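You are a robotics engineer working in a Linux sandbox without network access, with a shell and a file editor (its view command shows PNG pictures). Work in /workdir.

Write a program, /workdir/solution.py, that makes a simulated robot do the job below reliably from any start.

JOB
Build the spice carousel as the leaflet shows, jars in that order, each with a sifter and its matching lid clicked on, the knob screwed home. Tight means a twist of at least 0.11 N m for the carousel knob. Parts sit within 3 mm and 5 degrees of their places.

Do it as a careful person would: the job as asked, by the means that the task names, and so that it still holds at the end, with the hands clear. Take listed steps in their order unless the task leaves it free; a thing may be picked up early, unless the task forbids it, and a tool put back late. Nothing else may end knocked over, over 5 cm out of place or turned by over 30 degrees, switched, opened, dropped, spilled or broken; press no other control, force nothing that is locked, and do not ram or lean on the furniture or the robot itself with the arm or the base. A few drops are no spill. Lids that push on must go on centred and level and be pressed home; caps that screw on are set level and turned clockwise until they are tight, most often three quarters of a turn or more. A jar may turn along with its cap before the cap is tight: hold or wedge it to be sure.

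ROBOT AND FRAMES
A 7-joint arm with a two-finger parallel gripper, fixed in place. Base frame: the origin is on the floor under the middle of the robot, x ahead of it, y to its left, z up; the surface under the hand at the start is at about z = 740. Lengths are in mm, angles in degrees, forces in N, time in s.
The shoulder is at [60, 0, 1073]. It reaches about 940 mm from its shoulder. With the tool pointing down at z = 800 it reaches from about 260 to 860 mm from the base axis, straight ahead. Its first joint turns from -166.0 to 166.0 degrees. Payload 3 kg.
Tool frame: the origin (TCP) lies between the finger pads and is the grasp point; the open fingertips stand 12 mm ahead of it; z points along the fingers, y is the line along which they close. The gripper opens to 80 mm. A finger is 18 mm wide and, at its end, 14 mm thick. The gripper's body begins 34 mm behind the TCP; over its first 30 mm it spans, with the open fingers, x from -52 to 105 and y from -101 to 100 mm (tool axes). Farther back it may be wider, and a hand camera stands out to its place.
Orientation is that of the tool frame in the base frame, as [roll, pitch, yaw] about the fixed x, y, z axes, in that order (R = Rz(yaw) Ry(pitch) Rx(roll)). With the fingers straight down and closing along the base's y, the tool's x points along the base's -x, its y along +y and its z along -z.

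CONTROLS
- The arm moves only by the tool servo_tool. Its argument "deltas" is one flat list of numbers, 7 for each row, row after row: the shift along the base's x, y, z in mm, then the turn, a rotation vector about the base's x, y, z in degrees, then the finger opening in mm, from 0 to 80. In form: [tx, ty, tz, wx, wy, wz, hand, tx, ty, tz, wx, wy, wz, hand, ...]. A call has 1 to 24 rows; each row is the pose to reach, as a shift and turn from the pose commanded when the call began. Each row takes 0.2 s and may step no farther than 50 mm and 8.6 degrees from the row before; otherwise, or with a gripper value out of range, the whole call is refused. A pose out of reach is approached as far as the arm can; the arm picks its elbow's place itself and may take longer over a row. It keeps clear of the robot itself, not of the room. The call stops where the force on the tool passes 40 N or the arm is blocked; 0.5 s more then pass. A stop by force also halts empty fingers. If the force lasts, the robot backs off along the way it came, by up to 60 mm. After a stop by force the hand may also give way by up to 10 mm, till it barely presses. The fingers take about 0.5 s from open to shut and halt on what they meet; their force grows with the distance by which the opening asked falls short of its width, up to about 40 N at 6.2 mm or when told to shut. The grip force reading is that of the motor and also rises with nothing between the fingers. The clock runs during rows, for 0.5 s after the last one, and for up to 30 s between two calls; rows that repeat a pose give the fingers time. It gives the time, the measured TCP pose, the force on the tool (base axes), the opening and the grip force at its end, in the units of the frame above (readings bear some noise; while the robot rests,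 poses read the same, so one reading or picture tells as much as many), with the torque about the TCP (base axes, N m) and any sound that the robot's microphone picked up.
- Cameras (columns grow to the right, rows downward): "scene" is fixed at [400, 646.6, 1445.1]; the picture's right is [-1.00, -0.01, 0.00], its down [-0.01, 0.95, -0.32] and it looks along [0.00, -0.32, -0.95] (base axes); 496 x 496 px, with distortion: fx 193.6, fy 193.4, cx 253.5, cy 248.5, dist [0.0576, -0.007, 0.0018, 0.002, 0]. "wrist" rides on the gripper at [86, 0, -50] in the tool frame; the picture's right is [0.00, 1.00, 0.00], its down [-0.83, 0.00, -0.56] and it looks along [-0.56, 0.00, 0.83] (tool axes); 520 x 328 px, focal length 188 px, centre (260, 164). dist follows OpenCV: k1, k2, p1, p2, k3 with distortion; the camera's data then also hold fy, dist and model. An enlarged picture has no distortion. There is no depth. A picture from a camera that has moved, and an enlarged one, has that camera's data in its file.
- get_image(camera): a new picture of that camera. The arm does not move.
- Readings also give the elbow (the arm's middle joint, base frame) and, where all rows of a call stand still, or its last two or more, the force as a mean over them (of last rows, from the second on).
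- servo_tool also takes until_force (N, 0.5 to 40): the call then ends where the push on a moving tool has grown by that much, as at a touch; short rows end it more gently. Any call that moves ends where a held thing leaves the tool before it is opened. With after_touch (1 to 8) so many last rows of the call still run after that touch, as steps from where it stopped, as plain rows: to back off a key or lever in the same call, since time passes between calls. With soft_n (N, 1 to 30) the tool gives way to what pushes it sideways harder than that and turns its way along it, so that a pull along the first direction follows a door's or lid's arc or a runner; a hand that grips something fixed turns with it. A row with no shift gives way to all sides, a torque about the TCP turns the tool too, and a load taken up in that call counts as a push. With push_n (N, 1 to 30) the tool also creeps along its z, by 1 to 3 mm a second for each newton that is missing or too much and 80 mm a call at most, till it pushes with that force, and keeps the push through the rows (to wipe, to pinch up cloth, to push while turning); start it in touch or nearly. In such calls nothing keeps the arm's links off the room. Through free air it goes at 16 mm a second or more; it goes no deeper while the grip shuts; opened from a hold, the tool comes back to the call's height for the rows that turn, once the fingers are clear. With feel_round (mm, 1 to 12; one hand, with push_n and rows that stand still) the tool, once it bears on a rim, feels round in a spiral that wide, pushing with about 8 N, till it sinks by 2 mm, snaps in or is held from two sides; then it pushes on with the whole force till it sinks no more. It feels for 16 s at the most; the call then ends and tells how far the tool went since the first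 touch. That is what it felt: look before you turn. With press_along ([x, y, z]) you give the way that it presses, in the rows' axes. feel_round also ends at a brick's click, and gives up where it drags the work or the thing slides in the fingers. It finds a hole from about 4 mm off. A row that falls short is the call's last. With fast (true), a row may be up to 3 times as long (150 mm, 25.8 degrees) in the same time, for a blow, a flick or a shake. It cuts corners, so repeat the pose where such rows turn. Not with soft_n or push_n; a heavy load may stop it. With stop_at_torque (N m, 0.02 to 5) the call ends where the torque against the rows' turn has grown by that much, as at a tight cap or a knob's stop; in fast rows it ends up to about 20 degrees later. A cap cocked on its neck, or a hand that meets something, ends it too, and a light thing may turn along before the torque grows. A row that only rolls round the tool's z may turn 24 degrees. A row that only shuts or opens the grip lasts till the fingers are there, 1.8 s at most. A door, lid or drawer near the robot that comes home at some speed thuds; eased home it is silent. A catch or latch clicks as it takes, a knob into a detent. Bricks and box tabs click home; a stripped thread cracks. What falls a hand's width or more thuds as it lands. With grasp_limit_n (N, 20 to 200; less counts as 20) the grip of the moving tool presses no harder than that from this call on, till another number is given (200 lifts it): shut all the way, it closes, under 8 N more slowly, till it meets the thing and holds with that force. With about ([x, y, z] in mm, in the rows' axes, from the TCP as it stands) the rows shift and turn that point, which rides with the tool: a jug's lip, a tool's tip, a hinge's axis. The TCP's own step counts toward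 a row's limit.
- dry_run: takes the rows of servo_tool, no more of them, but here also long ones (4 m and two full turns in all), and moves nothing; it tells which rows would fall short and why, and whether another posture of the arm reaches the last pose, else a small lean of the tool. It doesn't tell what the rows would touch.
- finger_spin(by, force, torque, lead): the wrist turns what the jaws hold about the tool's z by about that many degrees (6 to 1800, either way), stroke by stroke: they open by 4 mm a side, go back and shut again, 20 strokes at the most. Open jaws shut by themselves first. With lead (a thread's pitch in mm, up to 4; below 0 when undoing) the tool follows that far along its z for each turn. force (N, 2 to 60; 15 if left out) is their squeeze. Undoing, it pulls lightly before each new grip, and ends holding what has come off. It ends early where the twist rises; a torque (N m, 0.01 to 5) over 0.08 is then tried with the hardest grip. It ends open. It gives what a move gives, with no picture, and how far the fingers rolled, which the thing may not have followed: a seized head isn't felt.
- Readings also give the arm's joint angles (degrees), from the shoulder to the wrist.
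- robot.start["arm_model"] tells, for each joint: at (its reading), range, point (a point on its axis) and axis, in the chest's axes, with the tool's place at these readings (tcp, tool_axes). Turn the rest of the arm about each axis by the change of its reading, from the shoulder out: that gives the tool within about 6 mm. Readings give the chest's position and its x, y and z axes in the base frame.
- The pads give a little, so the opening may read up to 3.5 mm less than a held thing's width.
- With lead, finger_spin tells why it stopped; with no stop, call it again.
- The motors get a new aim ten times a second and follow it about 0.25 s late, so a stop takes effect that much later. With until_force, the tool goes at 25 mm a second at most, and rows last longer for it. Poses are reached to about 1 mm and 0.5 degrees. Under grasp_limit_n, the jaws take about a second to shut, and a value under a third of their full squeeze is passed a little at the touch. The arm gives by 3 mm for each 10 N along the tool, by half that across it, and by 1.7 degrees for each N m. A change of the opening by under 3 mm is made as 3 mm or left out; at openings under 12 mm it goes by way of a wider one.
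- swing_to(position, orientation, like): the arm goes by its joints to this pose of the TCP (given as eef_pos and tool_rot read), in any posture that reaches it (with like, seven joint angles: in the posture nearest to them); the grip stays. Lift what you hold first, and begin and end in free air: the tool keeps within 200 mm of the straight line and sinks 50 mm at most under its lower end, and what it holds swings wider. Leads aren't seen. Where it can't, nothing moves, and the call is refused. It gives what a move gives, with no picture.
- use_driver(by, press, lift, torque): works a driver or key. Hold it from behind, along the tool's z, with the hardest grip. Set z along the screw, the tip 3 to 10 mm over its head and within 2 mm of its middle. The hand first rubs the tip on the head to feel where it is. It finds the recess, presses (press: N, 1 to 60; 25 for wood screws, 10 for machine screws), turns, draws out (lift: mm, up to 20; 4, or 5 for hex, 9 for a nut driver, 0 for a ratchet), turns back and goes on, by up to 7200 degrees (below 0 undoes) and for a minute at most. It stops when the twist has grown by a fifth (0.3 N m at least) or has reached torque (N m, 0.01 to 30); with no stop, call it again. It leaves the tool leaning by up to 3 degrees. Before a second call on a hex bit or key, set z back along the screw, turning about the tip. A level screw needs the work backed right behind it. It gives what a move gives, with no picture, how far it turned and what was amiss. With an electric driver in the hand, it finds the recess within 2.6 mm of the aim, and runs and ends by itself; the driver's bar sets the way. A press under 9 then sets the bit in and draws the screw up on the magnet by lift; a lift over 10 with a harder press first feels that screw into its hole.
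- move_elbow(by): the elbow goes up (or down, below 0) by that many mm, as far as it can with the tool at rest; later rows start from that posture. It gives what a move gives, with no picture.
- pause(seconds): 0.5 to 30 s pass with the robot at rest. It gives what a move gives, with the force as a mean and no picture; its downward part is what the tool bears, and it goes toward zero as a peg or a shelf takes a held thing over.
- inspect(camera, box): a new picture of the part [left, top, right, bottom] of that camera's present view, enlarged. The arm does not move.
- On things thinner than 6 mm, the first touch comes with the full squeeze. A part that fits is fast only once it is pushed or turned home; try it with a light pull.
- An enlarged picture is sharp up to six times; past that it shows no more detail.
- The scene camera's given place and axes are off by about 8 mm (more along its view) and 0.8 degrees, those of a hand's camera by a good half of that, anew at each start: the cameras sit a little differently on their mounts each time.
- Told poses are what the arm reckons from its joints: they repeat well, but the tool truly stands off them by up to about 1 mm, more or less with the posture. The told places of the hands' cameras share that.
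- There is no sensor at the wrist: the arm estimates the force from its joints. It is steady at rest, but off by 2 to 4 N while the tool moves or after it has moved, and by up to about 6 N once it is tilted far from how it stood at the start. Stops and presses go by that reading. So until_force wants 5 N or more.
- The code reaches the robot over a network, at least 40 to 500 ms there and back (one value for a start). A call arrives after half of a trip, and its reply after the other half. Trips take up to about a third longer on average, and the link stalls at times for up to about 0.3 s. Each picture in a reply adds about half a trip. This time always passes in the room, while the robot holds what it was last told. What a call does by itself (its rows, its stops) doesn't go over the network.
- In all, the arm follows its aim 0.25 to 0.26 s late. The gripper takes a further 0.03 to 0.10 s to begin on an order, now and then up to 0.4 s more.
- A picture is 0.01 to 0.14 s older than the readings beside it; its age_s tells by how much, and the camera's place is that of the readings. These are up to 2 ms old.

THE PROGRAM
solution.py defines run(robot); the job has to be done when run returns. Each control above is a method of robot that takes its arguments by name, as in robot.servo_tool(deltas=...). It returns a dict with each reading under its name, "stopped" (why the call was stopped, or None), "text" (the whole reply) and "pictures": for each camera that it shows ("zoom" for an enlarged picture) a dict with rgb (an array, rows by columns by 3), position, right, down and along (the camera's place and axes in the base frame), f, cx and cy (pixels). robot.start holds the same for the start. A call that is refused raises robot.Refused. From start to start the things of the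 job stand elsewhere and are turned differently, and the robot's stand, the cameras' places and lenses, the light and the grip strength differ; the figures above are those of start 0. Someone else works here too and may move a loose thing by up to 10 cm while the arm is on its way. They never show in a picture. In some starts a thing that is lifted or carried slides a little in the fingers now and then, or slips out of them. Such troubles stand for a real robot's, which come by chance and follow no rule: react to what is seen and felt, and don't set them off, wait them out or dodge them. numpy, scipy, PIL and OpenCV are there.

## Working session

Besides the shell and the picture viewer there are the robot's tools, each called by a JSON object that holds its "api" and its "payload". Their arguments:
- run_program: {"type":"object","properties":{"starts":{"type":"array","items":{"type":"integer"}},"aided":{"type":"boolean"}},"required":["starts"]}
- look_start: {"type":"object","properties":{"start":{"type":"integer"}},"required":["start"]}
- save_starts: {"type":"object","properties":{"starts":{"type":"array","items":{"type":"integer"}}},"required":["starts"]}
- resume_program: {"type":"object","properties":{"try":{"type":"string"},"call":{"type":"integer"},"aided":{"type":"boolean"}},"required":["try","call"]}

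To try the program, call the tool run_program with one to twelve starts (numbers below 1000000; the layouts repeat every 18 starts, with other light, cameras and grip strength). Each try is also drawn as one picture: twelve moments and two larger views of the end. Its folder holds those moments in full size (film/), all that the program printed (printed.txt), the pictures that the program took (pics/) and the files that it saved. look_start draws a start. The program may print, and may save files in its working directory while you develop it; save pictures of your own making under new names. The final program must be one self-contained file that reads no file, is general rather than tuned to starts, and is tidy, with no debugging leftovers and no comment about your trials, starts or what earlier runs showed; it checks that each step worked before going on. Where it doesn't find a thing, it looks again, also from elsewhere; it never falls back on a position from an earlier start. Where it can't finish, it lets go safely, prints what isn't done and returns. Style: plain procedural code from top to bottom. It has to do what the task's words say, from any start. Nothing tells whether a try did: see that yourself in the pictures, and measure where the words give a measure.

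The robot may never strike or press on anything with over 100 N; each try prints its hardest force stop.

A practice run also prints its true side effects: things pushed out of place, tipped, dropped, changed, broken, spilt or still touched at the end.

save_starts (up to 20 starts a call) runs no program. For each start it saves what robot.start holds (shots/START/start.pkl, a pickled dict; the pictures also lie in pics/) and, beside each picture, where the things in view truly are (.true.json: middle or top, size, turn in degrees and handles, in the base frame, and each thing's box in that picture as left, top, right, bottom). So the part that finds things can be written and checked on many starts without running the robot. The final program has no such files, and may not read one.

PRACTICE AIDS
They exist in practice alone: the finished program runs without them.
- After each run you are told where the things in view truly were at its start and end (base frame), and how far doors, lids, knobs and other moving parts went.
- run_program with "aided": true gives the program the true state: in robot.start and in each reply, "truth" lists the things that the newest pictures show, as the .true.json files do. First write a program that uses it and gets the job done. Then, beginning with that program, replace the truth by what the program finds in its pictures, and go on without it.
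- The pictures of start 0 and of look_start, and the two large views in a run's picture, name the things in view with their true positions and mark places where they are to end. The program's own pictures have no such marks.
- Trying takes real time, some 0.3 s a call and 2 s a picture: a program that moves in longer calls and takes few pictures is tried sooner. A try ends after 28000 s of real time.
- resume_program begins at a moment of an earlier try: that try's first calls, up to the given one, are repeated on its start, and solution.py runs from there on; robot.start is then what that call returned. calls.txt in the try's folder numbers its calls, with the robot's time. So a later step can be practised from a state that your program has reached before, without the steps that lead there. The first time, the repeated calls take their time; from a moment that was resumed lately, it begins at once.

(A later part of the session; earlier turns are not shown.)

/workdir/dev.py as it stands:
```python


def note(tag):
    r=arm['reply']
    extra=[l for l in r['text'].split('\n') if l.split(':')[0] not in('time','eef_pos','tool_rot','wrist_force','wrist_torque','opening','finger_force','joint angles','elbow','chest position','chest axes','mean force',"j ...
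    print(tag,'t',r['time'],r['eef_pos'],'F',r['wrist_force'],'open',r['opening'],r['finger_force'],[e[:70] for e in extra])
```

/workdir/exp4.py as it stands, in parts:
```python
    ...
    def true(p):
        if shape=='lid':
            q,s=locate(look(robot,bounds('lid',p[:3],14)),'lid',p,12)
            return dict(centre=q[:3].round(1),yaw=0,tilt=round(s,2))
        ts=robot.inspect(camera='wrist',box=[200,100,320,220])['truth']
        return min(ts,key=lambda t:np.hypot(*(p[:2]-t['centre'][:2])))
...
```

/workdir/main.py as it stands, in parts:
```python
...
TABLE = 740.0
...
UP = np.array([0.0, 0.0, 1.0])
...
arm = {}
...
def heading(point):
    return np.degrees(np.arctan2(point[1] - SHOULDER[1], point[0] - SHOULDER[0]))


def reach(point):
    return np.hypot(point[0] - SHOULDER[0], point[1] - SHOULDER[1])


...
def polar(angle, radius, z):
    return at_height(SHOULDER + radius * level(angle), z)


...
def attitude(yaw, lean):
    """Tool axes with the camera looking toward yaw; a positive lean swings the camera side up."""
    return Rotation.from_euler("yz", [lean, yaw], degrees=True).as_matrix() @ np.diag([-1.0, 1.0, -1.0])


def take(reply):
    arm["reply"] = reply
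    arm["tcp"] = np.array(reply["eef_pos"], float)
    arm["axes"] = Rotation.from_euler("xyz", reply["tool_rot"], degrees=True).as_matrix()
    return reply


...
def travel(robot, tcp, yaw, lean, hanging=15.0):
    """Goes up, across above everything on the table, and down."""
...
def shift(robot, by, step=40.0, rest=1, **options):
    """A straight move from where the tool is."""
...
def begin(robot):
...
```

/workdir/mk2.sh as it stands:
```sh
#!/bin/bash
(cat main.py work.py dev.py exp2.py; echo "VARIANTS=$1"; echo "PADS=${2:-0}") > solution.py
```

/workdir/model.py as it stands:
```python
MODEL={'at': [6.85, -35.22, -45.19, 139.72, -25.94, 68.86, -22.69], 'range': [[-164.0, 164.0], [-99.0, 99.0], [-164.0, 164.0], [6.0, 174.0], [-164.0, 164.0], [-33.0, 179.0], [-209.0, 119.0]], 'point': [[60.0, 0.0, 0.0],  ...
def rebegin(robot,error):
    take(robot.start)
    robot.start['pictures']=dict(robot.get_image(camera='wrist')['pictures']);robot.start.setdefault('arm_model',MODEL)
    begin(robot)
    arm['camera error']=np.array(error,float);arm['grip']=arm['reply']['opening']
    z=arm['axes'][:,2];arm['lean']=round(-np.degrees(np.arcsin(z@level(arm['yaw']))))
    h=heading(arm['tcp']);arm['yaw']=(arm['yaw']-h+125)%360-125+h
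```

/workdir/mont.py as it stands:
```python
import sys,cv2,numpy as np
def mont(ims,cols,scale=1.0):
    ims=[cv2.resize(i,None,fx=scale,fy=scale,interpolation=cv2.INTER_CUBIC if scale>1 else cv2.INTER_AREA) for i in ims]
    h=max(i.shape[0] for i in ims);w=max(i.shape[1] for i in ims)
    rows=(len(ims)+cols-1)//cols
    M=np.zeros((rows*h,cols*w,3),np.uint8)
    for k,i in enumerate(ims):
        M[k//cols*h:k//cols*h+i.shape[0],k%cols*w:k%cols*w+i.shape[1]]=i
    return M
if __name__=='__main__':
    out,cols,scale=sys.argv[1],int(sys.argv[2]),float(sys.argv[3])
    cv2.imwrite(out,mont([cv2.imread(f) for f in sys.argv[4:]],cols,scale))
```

```bash
cd /workdir && head -8 runs/031_start1/printed.txt; cat -n runs/031_start1/calls.txt | sed -n 119,205p | awk '{printf "%s:%s ", $2,substr($5,1,3)}'; echo; ls runs/031_start1/pics/*.png | wc -l; python3 mont.py v/a.png 4 0.75 $(ls runs/031_start1/pics/*.png | head -20)
```

```text
41.400000000000006 0
pick 3 sifter [ 575. -395.  740.] 649 [37.5 25.  18. ]
  seen [-0.2 -0.4] 0.98
  shut t 218.9 [575.5, -395.4, 762.0] F [1.4, -2.2, 2.4] open 35.6 32.0 []
  place [25.2 25.  12. ]
  held [-0.53 -0.52  0.68] [-0.1  0.8  0. ] 0.79
  target [ 0.79 -0.01] 0.65
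  over [ 0.45 -0.74  0.32]
119:get 120:ser 121:ser 122:ins 123:ser 124:ser 125:ser 126:ser 127:ser 128:ins 129:ins 130:ser 131:ser 132:ser 133:ser 134:ser 135:ser 136:ser 137:ser 138:ser 139:ins 140:ser 141:ins 142:ser 143:ser 144:ser 145:ser 146:ser 147:ins 148:ins 149:ser 150:ser 151:ser 152:ser 153:ser 154:ser 155:ser 156:ser 157:ser 158:ins 159:ser 160:ins 161:ser 162:ser 163:ser 164:ser 165:ser 166:ins 167:ins 168:ser 169:ser 170:ser 171:ser 172:ser 173:ser 174:ser 175:ser 176:ins 177:ser 178:ser 179:ser 180:ser 181:ser 182:ins 183:ins 184:ser 185:ser 186:ser 187:ser 188:ser 189:ser 190:ser 191:ser 192:ins 193:ser 194:ser 195:ser 196:ser 197:ser 198:ins 199:ins 200:ser 201:ser 202:ser 203:ser 
18
```

View /workdir/v/a.png

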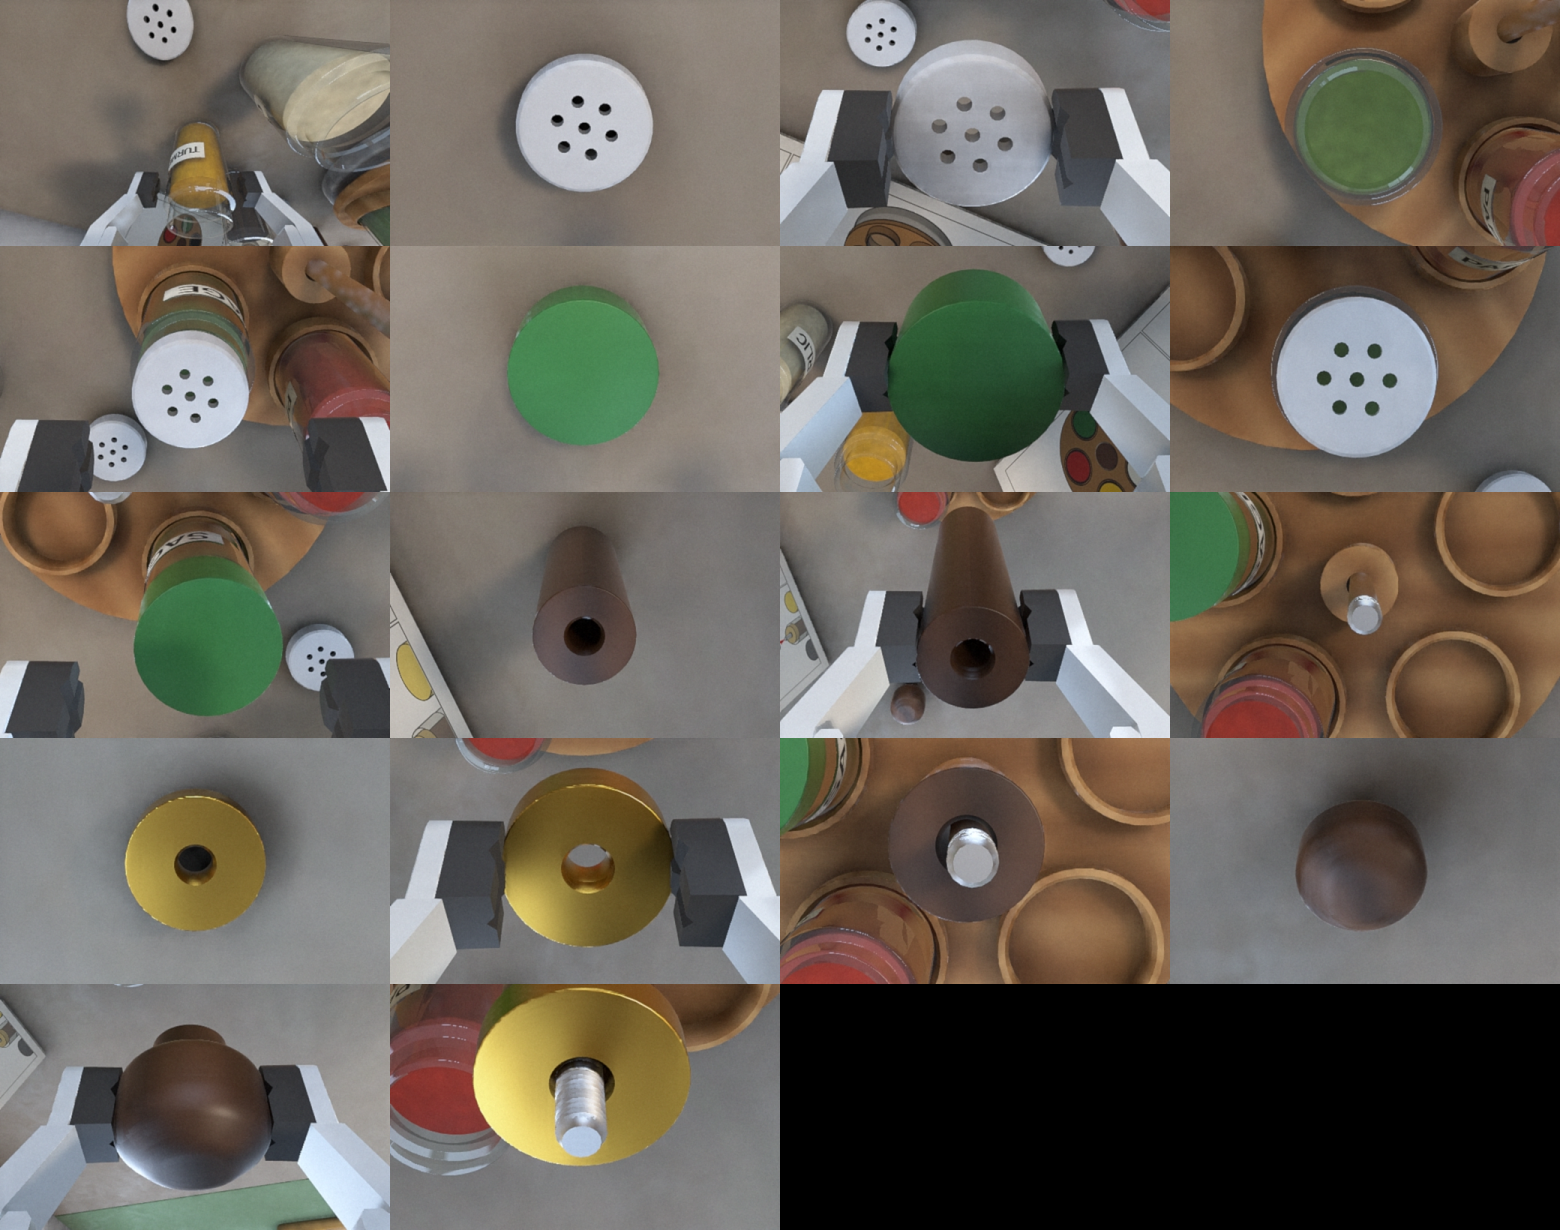

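```bash
cd /workdir
cat > exp2.py <<'E'

def run(robot):
    take(robot.start);arm['grip']=0.0;note('start');print(robot.start['text'])
    def where():
        print([(t['name'][:9],t['centre'],t['tilt'],t['foot_top_z']) for t in robot.get_image(camera='wrist')['truth'] if np.hypot(t['centre'][0]-690,t['centre'][1]+53)<15])
    where()
    shift(robot,UP*5);note('up');where()
    shift(robot,UP*-5);note('down');where()
    for f in (8,14,20,25,30):
        take(robot.servo_tool(deltas=[0,0,0,0,0,0,0]*6,push_n=f,press_along=[0,0,-1]));note(f'push{f}')
    where()
    shift(robot,UP*7);note('up');where()
    shift(robot,UP*7);note('up');where()
E
./mk2.sh 0
```

```text
(no output)
```

{"api": "resume_program", "payload": {"try": "031_start1", "call": 133, "aided": true}}

```text
start 1: the program ran to its end; ended at 249 s after 15 calls; force stops 0; side effects: spice jar sage is still touched; spice sifter3 is still touched; picture: runs/032_start1/film.png
truly, at the start (base frame, mm): carousel base middle [641.0, -21.0, 831.0], turned -87.0 degrees; glide ring middle [696.0, 147.0, 745.0], turned 165.0 degrees; carousel deck middle [529.0, 218.0, 761.0], turned -18.0 degrees; carousel column middle [796.0, 86.0, 784.0], turned 112.0 degrees; brass carousel collar middle [550.0, 453.0, 744.0], turned -1.0 degrees; sage spice jar middle [630.0, -309.0, 779.0], turned 13.0 degrees; spice sifter middle [709.0, -309.0, 747.0], turned -7.0 degrees; paprika spice jar middle [739.0, -582.0, 779.0], turned 133.0 degrees; spice sifter middle [785.0, -58.0, 747.0], turned 18.0 degrees; turmeric spice jar middle [764.0, -233.0, 779.0], turned 7.0 degrees; spice sifter middle [575.0, -395.0, 747.0], turned 51.0 degrees; garlic spice jar middle [681.0, -235.0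, 779.0], turned 121.0 degrees; spice sifter middle [393.0, -56.0, 747.0], turned -99.0 degrees; pepper spice jar middle [787.0, -151.0, 779.0], turned -134.0 degrees; spice sifter middle [467.0, -422.0, 747.0], turned -107.0 degrees; carousel knob middle [791.0, 248.0, 757.0], turned 156.0 degrees
truly, at the end (base frame, mm): carousel base middle [641.0, -21.0, 831.0], turned -87.0 degrees; carousel deck middle [642.0, -21.0, 790.0], turned -15.0 degrees; carousel column middle [796.0, 86.0, 784.0], turned 112.0 degrees; brass carousel collar middle [550.0, 453.0, 744.0], turned -1.0 degrees; sage spice jar middle [690.0, -53.0, 814.0], turned -99.0 degrees; spice sifter middle [709.0, -309.0, 747.0], turned -7.0 degrees; paprika spice jar middle [687.0, 15.0, 815.0], turned 69.0 degrees; spice sifter middle [785.0, -58.0, 747.0], turned 18.0 degrees; turmeric spice jar middle [764.0, -233.0, 779.0], turned 7.0 degrees; spice sifter middle [691.0, -54.0, 855.0], turned 38.0 degrees; garlic spice jar middle [681.0, -235.0, 779.0], turned 121.0 degrees; spice sifter middle [393.0, -56.0, 747.0], turned -99.0 degrees; pepper spice jar middle [787.0, -151.0, 779.0], turned -134.0 degrees; spice sifter middle [467.0, -422.0, 747.0], turned -107.0 degrees; green spice lid middle [396.0, -173.0, 751.0], turned 171.0 degrees; red spice lid middle [522.0, -562.0, 751.0], turned 29.0 degrees
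start t 231.7 [691.4, -53.3, 869.8] F [1.0, 0.0, 4.1] open 35.6 32.0 []
time: 231.7
eef_pos: [691.4, -53.3, 869.8]
tool_rot: [-180.0, -25.4, -154.6]
wrist_force: [1.0, 0.0, 4.1]
wrist_torque: [0.19, -0.15, -0.05]
opening: 35.6
finger_force: 32.0
joint angles: [10.8, 43.1, -16.0, 84.5, -1.0, 76.0, -28.1]
elbow: [333.1, 29.1, 1249.0]
joints allow a turn about the tool's z of: [170.0, -200.0]
chest position: [-0.1, -0.1, 1072.8]
chest axes: [[1.0, 0.0, 0.0001], [0.0, 1.0, 0.0], [-0.0001, 0.0, 1.0]]
[('sage spic', [690.0, -53.0, 814.0], 1, [775.0, 854.0]), ('spice sif', [691.0, -54.0, 855.0], 1, [847.0, 863.0])]
up t 233.4 [691.1, -53.5, 872.7] F [1.6, -0.1, 1.3] open 35.6 32.1 []
[('sage spic', [690.0, -53.0, 815.0], 1, [775.0, 854.0]), ('spice sif', [691.0, -54.0, 858.0], 1, [851.0, 866.0])]
down t 235.0 [691.6, -53.5, 869.6] F [1.3, -0.6, 4.3] open 35.6 31.8 []
[('sage spic', [690.0, -53.0, 814.0], 1, [775.0, 854.0]), ('spice sif', [691.0, -54.0, 855.0], 1, [847.0, 863.0])]
push8 t 237.5 [692.1, -53.7, 869.3] F [1.4, -0.7, 7.5] open 35.6 31.8 []
push14 t 239.5 [692.6, -53.9, 868.3] F [0.5, -0.2, 13.7] open 35.6 32.1 []
push20 t 241.4 [693.0, -53.8, 868.0] F [0.5, -1.4, 19.3] open 35.6 32.3 []
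push25 t 243.4 [693.6, -53.6, 867.5] F [-2.5, 0.6, 26.0] open 35.6 32.4 []
push30 t 245.4 [693.8, -53.4, 867.3] F [-1.9, 0.5, 29.5] open 35.6 32.1 []
[('sage spic', [692.0, -52.0, 813.0], 3, [773.0, 853.0]), ('spice sif', [693.0, -54.0, 854.0], 3, [845.0, 862.0])]
up t 246.9 [693.4, -53.3, 867.5] F [3.1, 0.2, 14.9] open 35.6 32.3 []
[('sage spic', [691.0, -52.0, 813.0], 2, [773.0, 853.0]), ('spice sif', [693.0, -54.0, 854.0], 2, [845.0, 862.0])]
up t 248.6 [691.7, -53.6, 868.5] F [2.8, -0.1, 3.0] open 35.6 31.9 []
[('sage spic', [690.0, -53.0, 814.0], 1, [774.0, 854.0]), ('spice sif', [691.0, -54.0, 855.0], 2, [846.0, 863.0])]
```

```bash
cd /workdir && cat > exp2.py <<'E'

def run(robot):
    take(robot.start);arm['grip']=0.0;note('start')
    def where():
        print([(t['name'][-6:],t['centre'],t['yaw'],t['tilt'],t['foot_top_z']) for t in robot.get_image(camera='wrist')['truth'] if np.hypot(t['centre'][0]-641,t['centre'][1]+21)<15])
    where()
    for k in range(6):
        r=take(robot.finger_spin(by=360,force=15,torque=0.2,lead=1.25));note('spin');print(r['text'][-420:] if k==0 else '',r['wrist_torque']);where()
E
./mk2.sh 0
```

```text
(no output)
```

{"api": "resume_program", "payload": {"try": "031_start1", "call": 203, "aided": true}}

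```text
start 1: the program ran to its end; ended at 525 s after 13 calls; force stops 0; side effects: none; picture: runs/033_start1/film.png
truly, at the start (base frame, mm): carousel base middle [641.0, -21.0, 831.0], turned -87.0 degrees; glide ring middle [696.0, 147.0, 745.0], turned 165.0 degrees; carousel deck middle [529.0, 218.0, 761.0], turned -18.0 degrees; carousel column middle [796.0, 86.0, 784.0], turned 112.0 degrees; brass carousel collar middle [550.0, 453.0, 744.0], turned -1.0 degrees; sage spice jar middle [630.0, -309.0, 779.0], turned 13.0 degrees; spice sifter middle [709.0, -309.0, 747.0], turned -7.0 degrees; paprika spice jar middle [739.0, -582.0, 779.0], turned 133.0 degrees; spice sifter middle [785.0, -58.0, 747.0], turned 18.0 degrees; turmeric spice jar middle [764.0, -233.0, 779.0], turned 7.0 degrees; spice sifter middle [575.0, -395.0, 747.0], turned 51.0 degrees; garlic spice jar middle [681.0, -235.0, 779.0], turned 121.0 degrees; spice sifter middle [393.0, -56.0, 747.0], turned -99.0 degrees; pepper spice jar middle [787.0, -151.0, 779.0], turned -134.0 degrees; spice sifter middle [467.0, -422.0, 747.0], turned -107.0 degrees; carousel knob middle [791.0, 248.0, 757.0], turned 156.0 degrees
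truly, at the end (base frame, mm): carousel base middle [640.0, -21.0, 831.0], turned -87.0 degrees; carousel deck middle [641.0, -21.0, 789.0], turned -16.0 degrees; carousel column middle [640.0, -21.0, 854.0], turned 118.0 degrees; brass carousel collar middle [640.0, -21.0, 903.0], turned -2.0 degrees; sage spice jar middle [688.0, -53.0, 815.0], turned -99.0 degrees; spice sifter middle [709.0, -309.0, 747.0], turned -7.0 degrees; paprika spice jar middle [686.0, 15.0, 815.0], turned 68.0 degrees; spice sifter middle [785.0, -58.0, 747.0], turned 18.0 degrees; turmeric spice jar middle [764.0, -233.0, 779.0], turned 7.0 degrees; garlic spice jar middle [681.0, -235.0, 779.0], turned 121.0 degrees; spice sifter middle [393.0, -56.0, 747.0], turned -99.0 degrees; pepper spice jar middle [787.0, -151.0, 779.0], turned -134.0 degrees; spice sifter middle [467.0, -422.0, 747.0], turned -107.0 degrees; carousel knob middle [640.0, -21.0, 925.0], turned 151.0 degrees; green spice lid middle [688.0, -53.0, 855.0], turned 103.0 degrees; red spice lid middle [522.0, -562.0, 751.0], turned 29.0 degrees
.0], -87.0, 0, [740.0, 921.0]), ('l deck', [641.0, -21.0, 789.0], -15.0, 0, [767.0, 811.0]), ('column', [641.0, -22.0, 854.0], 118.0, 0, [810.0, 898.0]), ('collar', [640.0, -21.0, 903.0], 0.0, 0, [898.0, 907.0]), ('l knob', [641.0, -21.0, 931.0], 149.0, 0, [914.0, 948.0])]
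spin t 401.8 [641.1, -20.6, 935.0] F [1.0, -1.4, 2.3] open 56.7 0.1 ['fingers rolled: 360.0', 'strokes: 3']
 [0.07, 0.03, -0.05]
[('l base', [641.0, -21.0, 831.0], -87.0, 0, [740.0, 921.0]), ('l deck', [641.0, -21.0, 789.0], -15.0, 0, [768.0, 810.0]), ('column', [641.0, -21.0, 854.0], 118.0, 0, [810.0, 898.0]), ('collar', [640.0, -21.0, 903.0], 0.0, 0, [898.0, 907.0]), ('l knob', [641.0, -21.0, 930.0], 150.0, 0, [913.0, 947.0])]
spin t 430.1 [640.7, -20.8, 933.9] F [2.0, 0.0, 1.2] open 56.7 0.0 ['fingers rolled: 360.0', 'strokes: 3']
 [-0.04, 0.25, -0.02]
[('l base', [640.0, -21.0, 831.0], -87.0, 0, [740.0, 921.0]), ('l deck', [641.0, -21.0, 789.0], -16.0, 0, [768.0, 811.0]), ('column', [641.0, -21.0, 854.0], 118.0, 0, [810.0, 898.0]), ('collar', [640.0, -21.0, 903.0], 0.0, 0, [898.0, 907.0]), ('l knob', [640.0, -21.0, 929.0], 151.0, 0, [912.0, 946.0])]
spin t 459.2 [640.7, -19.7, 932.7] F [0.1, -1.1, 1.4] open 56.7 0.0 ['fingers rolled: 360.0', 'strokes: 3']
 [0.09, 0.06, 0.05]
[('l base', [640.0, -21.0, 831.0], -87.0, 0, [740.0, 921.0]), ('l deck', [641.0, -21.0, 789.0], -16.0, 0, [768.0, 810.0]), ('column', [641.0, -21.0, 854.0], 118.0, 0, [810.0, 898.0]), ('collar', [640.0, -21.0, 903.0], 0.0, 0, [898.0, 907.0]), ('l knob', [640.0, -21.0, 927.0], 151.0, 0, [910.0, 944.0])]
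spin t 487.4 [640.7, -20.5, 931.4] F [2.7, -1.1, 0.2] open 56.7 0.0 ['fingers rolled: 360.0', 'strokes: 3']
 [0.23, 0.42, 0.0]
[('l base', [640.0, -21.0, 831.0], -87.0, 0, [740.0, 921.0]), ('l deck', [641.0, -21.0, 789.0], -16.0, 0, [768.0, 810.0]), ('column', [640.0, -21.0, 854.0], 118.0, 0, [810.0, 898.0]), ('collar', [640.0, -21.0, 903.0], 0.0, 0, [898.0, 907.0]), ('l knob', [640.0, -21.0, 926.0], 152.0, 0, [909.0, 943.0])]
spin t 524.6 [640.0, -20.0, 930.3] F [2.3, -0.7, 2.9] open 56.4 0.1 ['fingers rolled: 313.0', 'strokes: 4', 'stopped: the twist at the wrist rose to the torque asked for']
 [0.13, 0.4, -0.02]
[('l base', [640.0, -21.0, 831.0], -87.0, 0, [740.0, 921.0]), ('l deck', [641.0, -21.0, 789.0], -16.0, 0, [768.0, 810.0]), ('column', [640.0, -21.0, 854.0], 118.0, 0, [810.0, 898.0]), ('collar', [640.0, -21.0, 903.0], -2.0, 0, [898.0, 907.0]), ('l knob', [640.0, -21.0, 925.0], 151.0, 0, [908.0, 942.0])]
```

```bash
cd /workdir
cat > exp2.py <<'E'

def run(robot):
    take(robot.start);arm['grip']=0.0;note('start')
    def where():
        print([(t['name'][:9],t['centre'],t['tilt'],t['foot_top_z']) for t in robot.get_image(camera='wrist')['truth'] if np.hypot(t['centre'][0]-690,t['centre'][1]+53)<15])
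    shift(robot,UP*6);note('up');where()
    shift(robot,UP*4);note('up');where()
E
./mk2.sh 0; tail -3 runs/032_start1/calls.txt; ls runs/00*/pics | head -60 | tr '\n' ' '; ls v
```

```text
146 247.2 s get_image
147 248.6 s servo_tool
148 248.8 s get_image
runs/002_start1/pics: 000_scene.json 000_scene.png 000_wrist.json 000_wrist.png  runs/003_start1/pics: 000_scene.json 000_scene.png 000_wrist.json 000_wrist.png 003_wrist.json 003_wrist.png 004_zoom.json 004_zoom.png 005_zoom.json 005_zoom.png 007_zoom.json 007_zoom.png 008_zoom.json 008_zoom.png 009_zoom.json 009_zoom.png 010_zoom.json 010_zoom.png  runs/004_start1/pics: 000_scene.json 000_scene.png 000_wrist.json 000_wrist.png 003_wrist.json 003_wrist.png 004_zoom.json 004_zoom.png 006_zoom.json 006_zoom.png 007_zoom.json 007_zoom.png 008_zoom.json 008_zoom.png 009_zoom.json 009_zoom.png 010_zoom.json 010_zoom.png 011_zoom.json 011_zoom.png 012_zoom.json 012_zoom.png 013_zoom.json 013_zoom.png  runs/005_start1/pics: 000_scene.json 000_scene.png 000_wrist.json 000_wrist.png 002_zoom.json 002_zoom.png 005_zoom.json a.png
b.png
```

{"api": "resume_program", "payload": {"try": "032_start1", "call": 148, "aided": true}}

```text
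start 1: the program ran to its end; ended at 252 s after 4 calls; force stops 0; side effects: spice sifter3 is still touched; picture: runs/034_start1/film.png
truly, at the start (base frame, mm): carousel base middle [641.0, -21.0, 831.0], turned -87.0 degrees; glide ring middle [696.0, 147.0, 745.0], turned 165.0 degrees; carousel deck middle [529.0, 218.0, 761.0], turned -18.0 degrees; carousel column middle [796.0, 86.0, 784.0], turned 112.0 degrees; brass carousel collar middle [550.0, 453.0, 744.0], turned -1.0 degrees; sage spice jar middle [630.0, -309.0, 779.0], turned 13.0 degrees; spice sifter middle [709.0, -309.0, 747.0], turned -7.0 degrees; paprika spice jar middle [739.0, -582.0, 779.0], turned 133.0 degrees; spice sifter middle [785.0, -58.0, 747.0], turned 18.0 degrees; turmeric spice jar middle [764.0, -233.0, 779.0], turned 7.0 degrees; spice sifter middle [575.0, -395.0, 747.0], turned 51.0 degrees; garlic spice jar middle [681.0, -235.0, 779.0], turned 121.0 degrees; spice sifter middle [393.0, -56.0, 747.0], turned -99.0 degrees; pepper spice jar middle [787.0, -151.0, 779.0], turned -134.0 degrees; spice sifter middle [467.0, -422.0, 747.0], turned -107.0 degrees; carousel knob middle [791.0, 248.0, 757.0], turned 156.0 degrees
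truly, at the end (base frame, mm): carousel base middle [641.0, -21.0, 831.0], turned -87.0 degrees; carousel deck middle [642.0, -21.0, 790.0], turned -15.0 degrees; carousel column middle [796.0, 86.0, 784.0], turned 112.0 degrees; brass carousel collar middle [550.0, 453.0, 744.0], turned -1.0 degrees; sage spice jar middle [690.0, -53.0, 814.0], turned -99.0 degrees; spice sifter middle [709.0, -309.0, 747.0], turned -7.0 degrees; paprika spice jar middle [687.0, 16.0, 814.0], turned 68.0 degrees; spice sifter middle [785.0, -58.0, 747.0], turned 18.0 degrees; turmeric spice jar middle [764.0, -233.0, 779.0], turned 7.0 degrees; spice sifter middle [690.0, -54.0, 864.0], turned 38.0 degrees; garlic spice jar middle [681.0, -235.0, 779.0], turned 121.0 degrees; spice sifter middle [393.0, -56.0, 747.0], turned -99.0 degrees; pepper spice jar middle [787.0, -151.0, 779.0], turned -134.0 degrees; spice sifter middle [467.0, -422.0, 747.0], turned -107.0 degrees; green spice lid middle [396.0, -173.0, 751.0], turned 171.0 degrees; red spice lid middle [522.0, -562.0, 751.0], turned 29.0 degrees
start t 248.8 [691.6, -53.5, 868.2] F [2.8, -0.1, 3.3] open 35.6 32.7 ['taken']
up t 250.1 [690.7, -53.7, 873.1] F [1.4, 0.1, 1.1] open 35.6 32.1 []
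[('sage spic', [690.0, -53.0, 814.0], 1, [775.0, 854.0]), ('spice sif', [690.0, -54.0, 859.0], 2, [851.0, 868.0])]
up t 251.7 [690.9, -53.5, 877.6] F [0.6, -0.3, 1.0] open 35.6 32.1 []
[('sage spic', [690.0, -53.0, 814.0], 1, [775.0, 854.0]), ('spice sif', [690.0, -54.0, 864.0], 2, [855.0, 872.0])]
```

```bash
cd /workdir
python3 - <<'E'
import pickle,json,glob
import numpy as np
exec(open('main.py').read())
for k in range(18):
    s=pickle.load(open(f'shots/{k}/start.pkl','rb'))
    T={}
    for f in glob.glob(f'shots/{k}/pics/*.true.json'):
        d=json.load(open(f));d=d if isinstance(d,list) else d.get('things',d)
        for t in d: T[tuple(t['centre'])]=t['name']
    h0=heading(s['eef_pos']);hs=[heading(p)-h0 for p in T]
    b=[p for p,n in T.items() if 'base' in n]
    print(k,len(T),np.round(s['eef_pos']),round(h0),'rel',round(min(hs)),round(max(hs)),'base',b and (round(heading(b[0])-h0),round(reach(b[0]))),s['chest position'],s['tool_rot'][2], s['pictures']['wrist']['f'])
E
```

```text
0 16 [406. 232. 985.] 34 rel -45 46 base (5, 565) [0.0, -0.1, 1073.2] -180.0 188.4
1 16 [ 356. -289. 1089.] -44 rel -2 87 base (42, 581) [0.0, -0.1, 1072.8] -179.9 188.4
2 16 [ 502.  205. 1040.] 25 rel -72 18 base (-27, 564) [0.0, -0.1, 1073.0] -179.9 188.4
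3 16 [ 480. -207. 1049.] -26 rel -19 83 base (41, 529) [-0.2, 0.1, 1073.1] -180.0 188.4
4 16 [ 228.  421. 1051.] 68 rel -50 23 base (-8, 640) [0.1, -0.1, 1072.8] -179.9 188.4
5 16 [ 482.  -24. 1082.] -3 rel -45 43 base (6, 563) [-0.1, 0.1, 1073.0] -180.0 188.4
6 16 [429. 228. 989.] 32 rel -21 64 base (19, 519) [-0.1, -0.1, 1073.0] -180.0 188.4
7 16 [ 526.   44. 1031.] 5 rel -55 14 base (-17, 692) [0.0, 0.0, 1073.0] -180.0 188.4
8 16 [515. -29. 998.] -4 rel -53 50 base (-4, 570) [0.1, -0.0, 1072.9] -180.0 188.4
9 16 [ 348. -156. 1032.] -28 rel -19 71 base (31, 562) [0.0, -0.0, 1072.9] -179.9 188.4
10 16 [469.  10. 994.] 1 rel -27 54 base (6, 553) [-0.1, 0.1, 1073.1] -180.0 188.4
11 16 [ 463.  -47. 1030.] -7 rel 10 86 base (48, 679) [0.0, -0.1, 1073.0] 180.0 188.4
12 16 [ 411. -344.  992.] -44 rel -8 96 base (47, 656) [0.2, 0.0, 1072.8] 179.9 188.4
13 16 [ 410.  260. 1030.] 37 rel -71 5 base (-28, 540) [-0.1, -0.1, 1072.9] -180.0 188.4
14 16 [ 450.   26. 1024.] 4 rel -47 34 base (-6, 601) [0.1, 0.0, 1073.0] 180.0 188.4
15 16 [ 334. -352. 1054.] -52 rel 7 91 base (47, 584) [-0.0, -0.1, 1072.9] 180.0 188.4
16 16 [386. 295. 995.] 42 rel -93 1 base (-34, 475) [-0.1, 0.1, 1073.0] -179.9 188.4
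17 16 [486.  10. 998.] 1 rel -49 52 base (-5, 597) [0.1, -0.1, 1073.3] 179.9 188.4
```

```bash
cd /workdir && python3 - <<'E'
import pickle,json,glob
import numpy as np
exec(open('main.py').read())
for k in range(18):
    s=pickle.load(open(f'shots/{k}/start.pkl','rb'))
    T={}
    for f in glob.glob(f'shots/{k}/pics/*.true.json'):
        d=json.load(open(f));d=d if isinstance(d,list) else d.get('things',d)
        for t in d: T[tuple(t['centre'])]=t['name']
    c=s['pictures']['scene'];p=np.array(c['position']);a=np.array(c['along']);hit=p+a*(TABLE-p[2])/a[2]
    b=[p for p,n in T.items() if 'base' in n][0]
    hs=[heading(p)-heading(hit) for p in T]
    print(k,'aim',round(heading(hit)),round(reach(hit)),'base',round(heading(b)),'rel',round(min(hs)),round(max(hs)),'cam',p.round())
E
python3 mont.py v/a.png 6 0.52 $(for k in $(seq 0 17); do echo shots/$k/pics/000_scene.png; done)
```

```text
0 aim 50 533 base 39 rel -61 30 cam [ 400.  647. 1445.]
1 aim -32 393 base -2 rel -14 74 cam [ 400. -644. 1446.]
2 aim -11 656 base -2 rel -37 54 cam [ 404. -495. 1446.]
3 aim 37 312 base 15 rel -82 20 cam [ 399.  644. 1446.]
4 aim 57 564 base 60 rel -39 34 cam [ 400.  647. 1445.]
5 aim 16 470 base 3 rel -65 23 cam [ 401.  644. 1447.]
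6 aim 64 604 base 51 rel -52 32 cam [  54.  648. 1445.]
7 aim -19 698 base -12 rel -31 39 cam [ 404. -644. 1287.]
8 aim -8 596 base -7 rel -49 54 cam [  57. -495. 1289.]
9 aim 1 437 base 2 rel -49 41 cam [ 401.  643. 1447.]
10 aim 21 497 base 8 rel -47 34 cam [ 402.  643. 1287.]
11 aim 47 603 base 41 rel -44 32 cam [ 224.  499. 1286.]
12 aim 18 613 base 3 rel -70 34 cam [ 403.  644. 1287.]
13 aim -20 592 base 9 rel -14 61 cam [  56. -497. 1447.]
14 aim -17 518 base -2 rel -26 55 cam [ 224. -644. 1288.]
15 aim -23 557 base -5 rel -22 62 cam [ 402. -645. 1446.]
16 aim 0 552 base 8 rel -50 43 cam [ 224. -644. 1448.]
17 aim -11 586 base -4 rel -37 64 cam [ 224. -644. 1447.]
```

View /workdir/v/a.png

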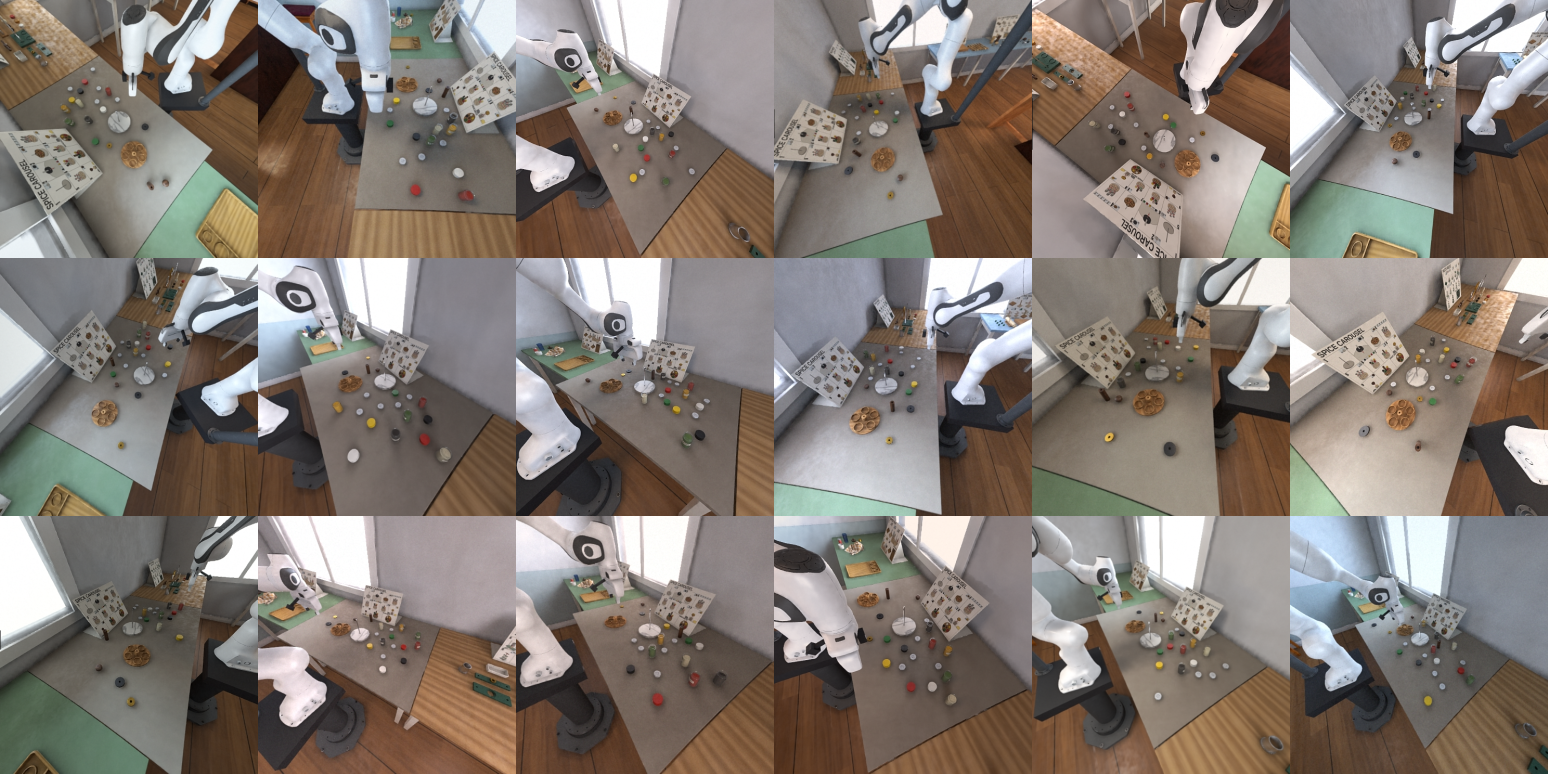

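```bash
cd /workdir
cat > exp5.py <<'E'

def run(robot):
    begin(robot)
    c=robot.start['pictures']['scene'];p=np.array(c['position']);a=np.array(c['along']);aim=heading(p+a*(TABLE-p[2])/a[2])
    hs=aim+np.arange(-75,76,15)
    if heading(arm['tcp'])>aim: hs=hs[::-1]
    for h in hs:
        axes=attitude(h+90,25)
        travel(robot,polar(h,630,TABLE+400)-axes@arm['mount'][0],h+90,25)
        robot.get_image(camera='wrist')
        robot.inspect(camera='wrist',box=[92,10,428,222])
E
cat main.py work.py dev.py exp5.py > solution.py
```

```text
(no output)
```

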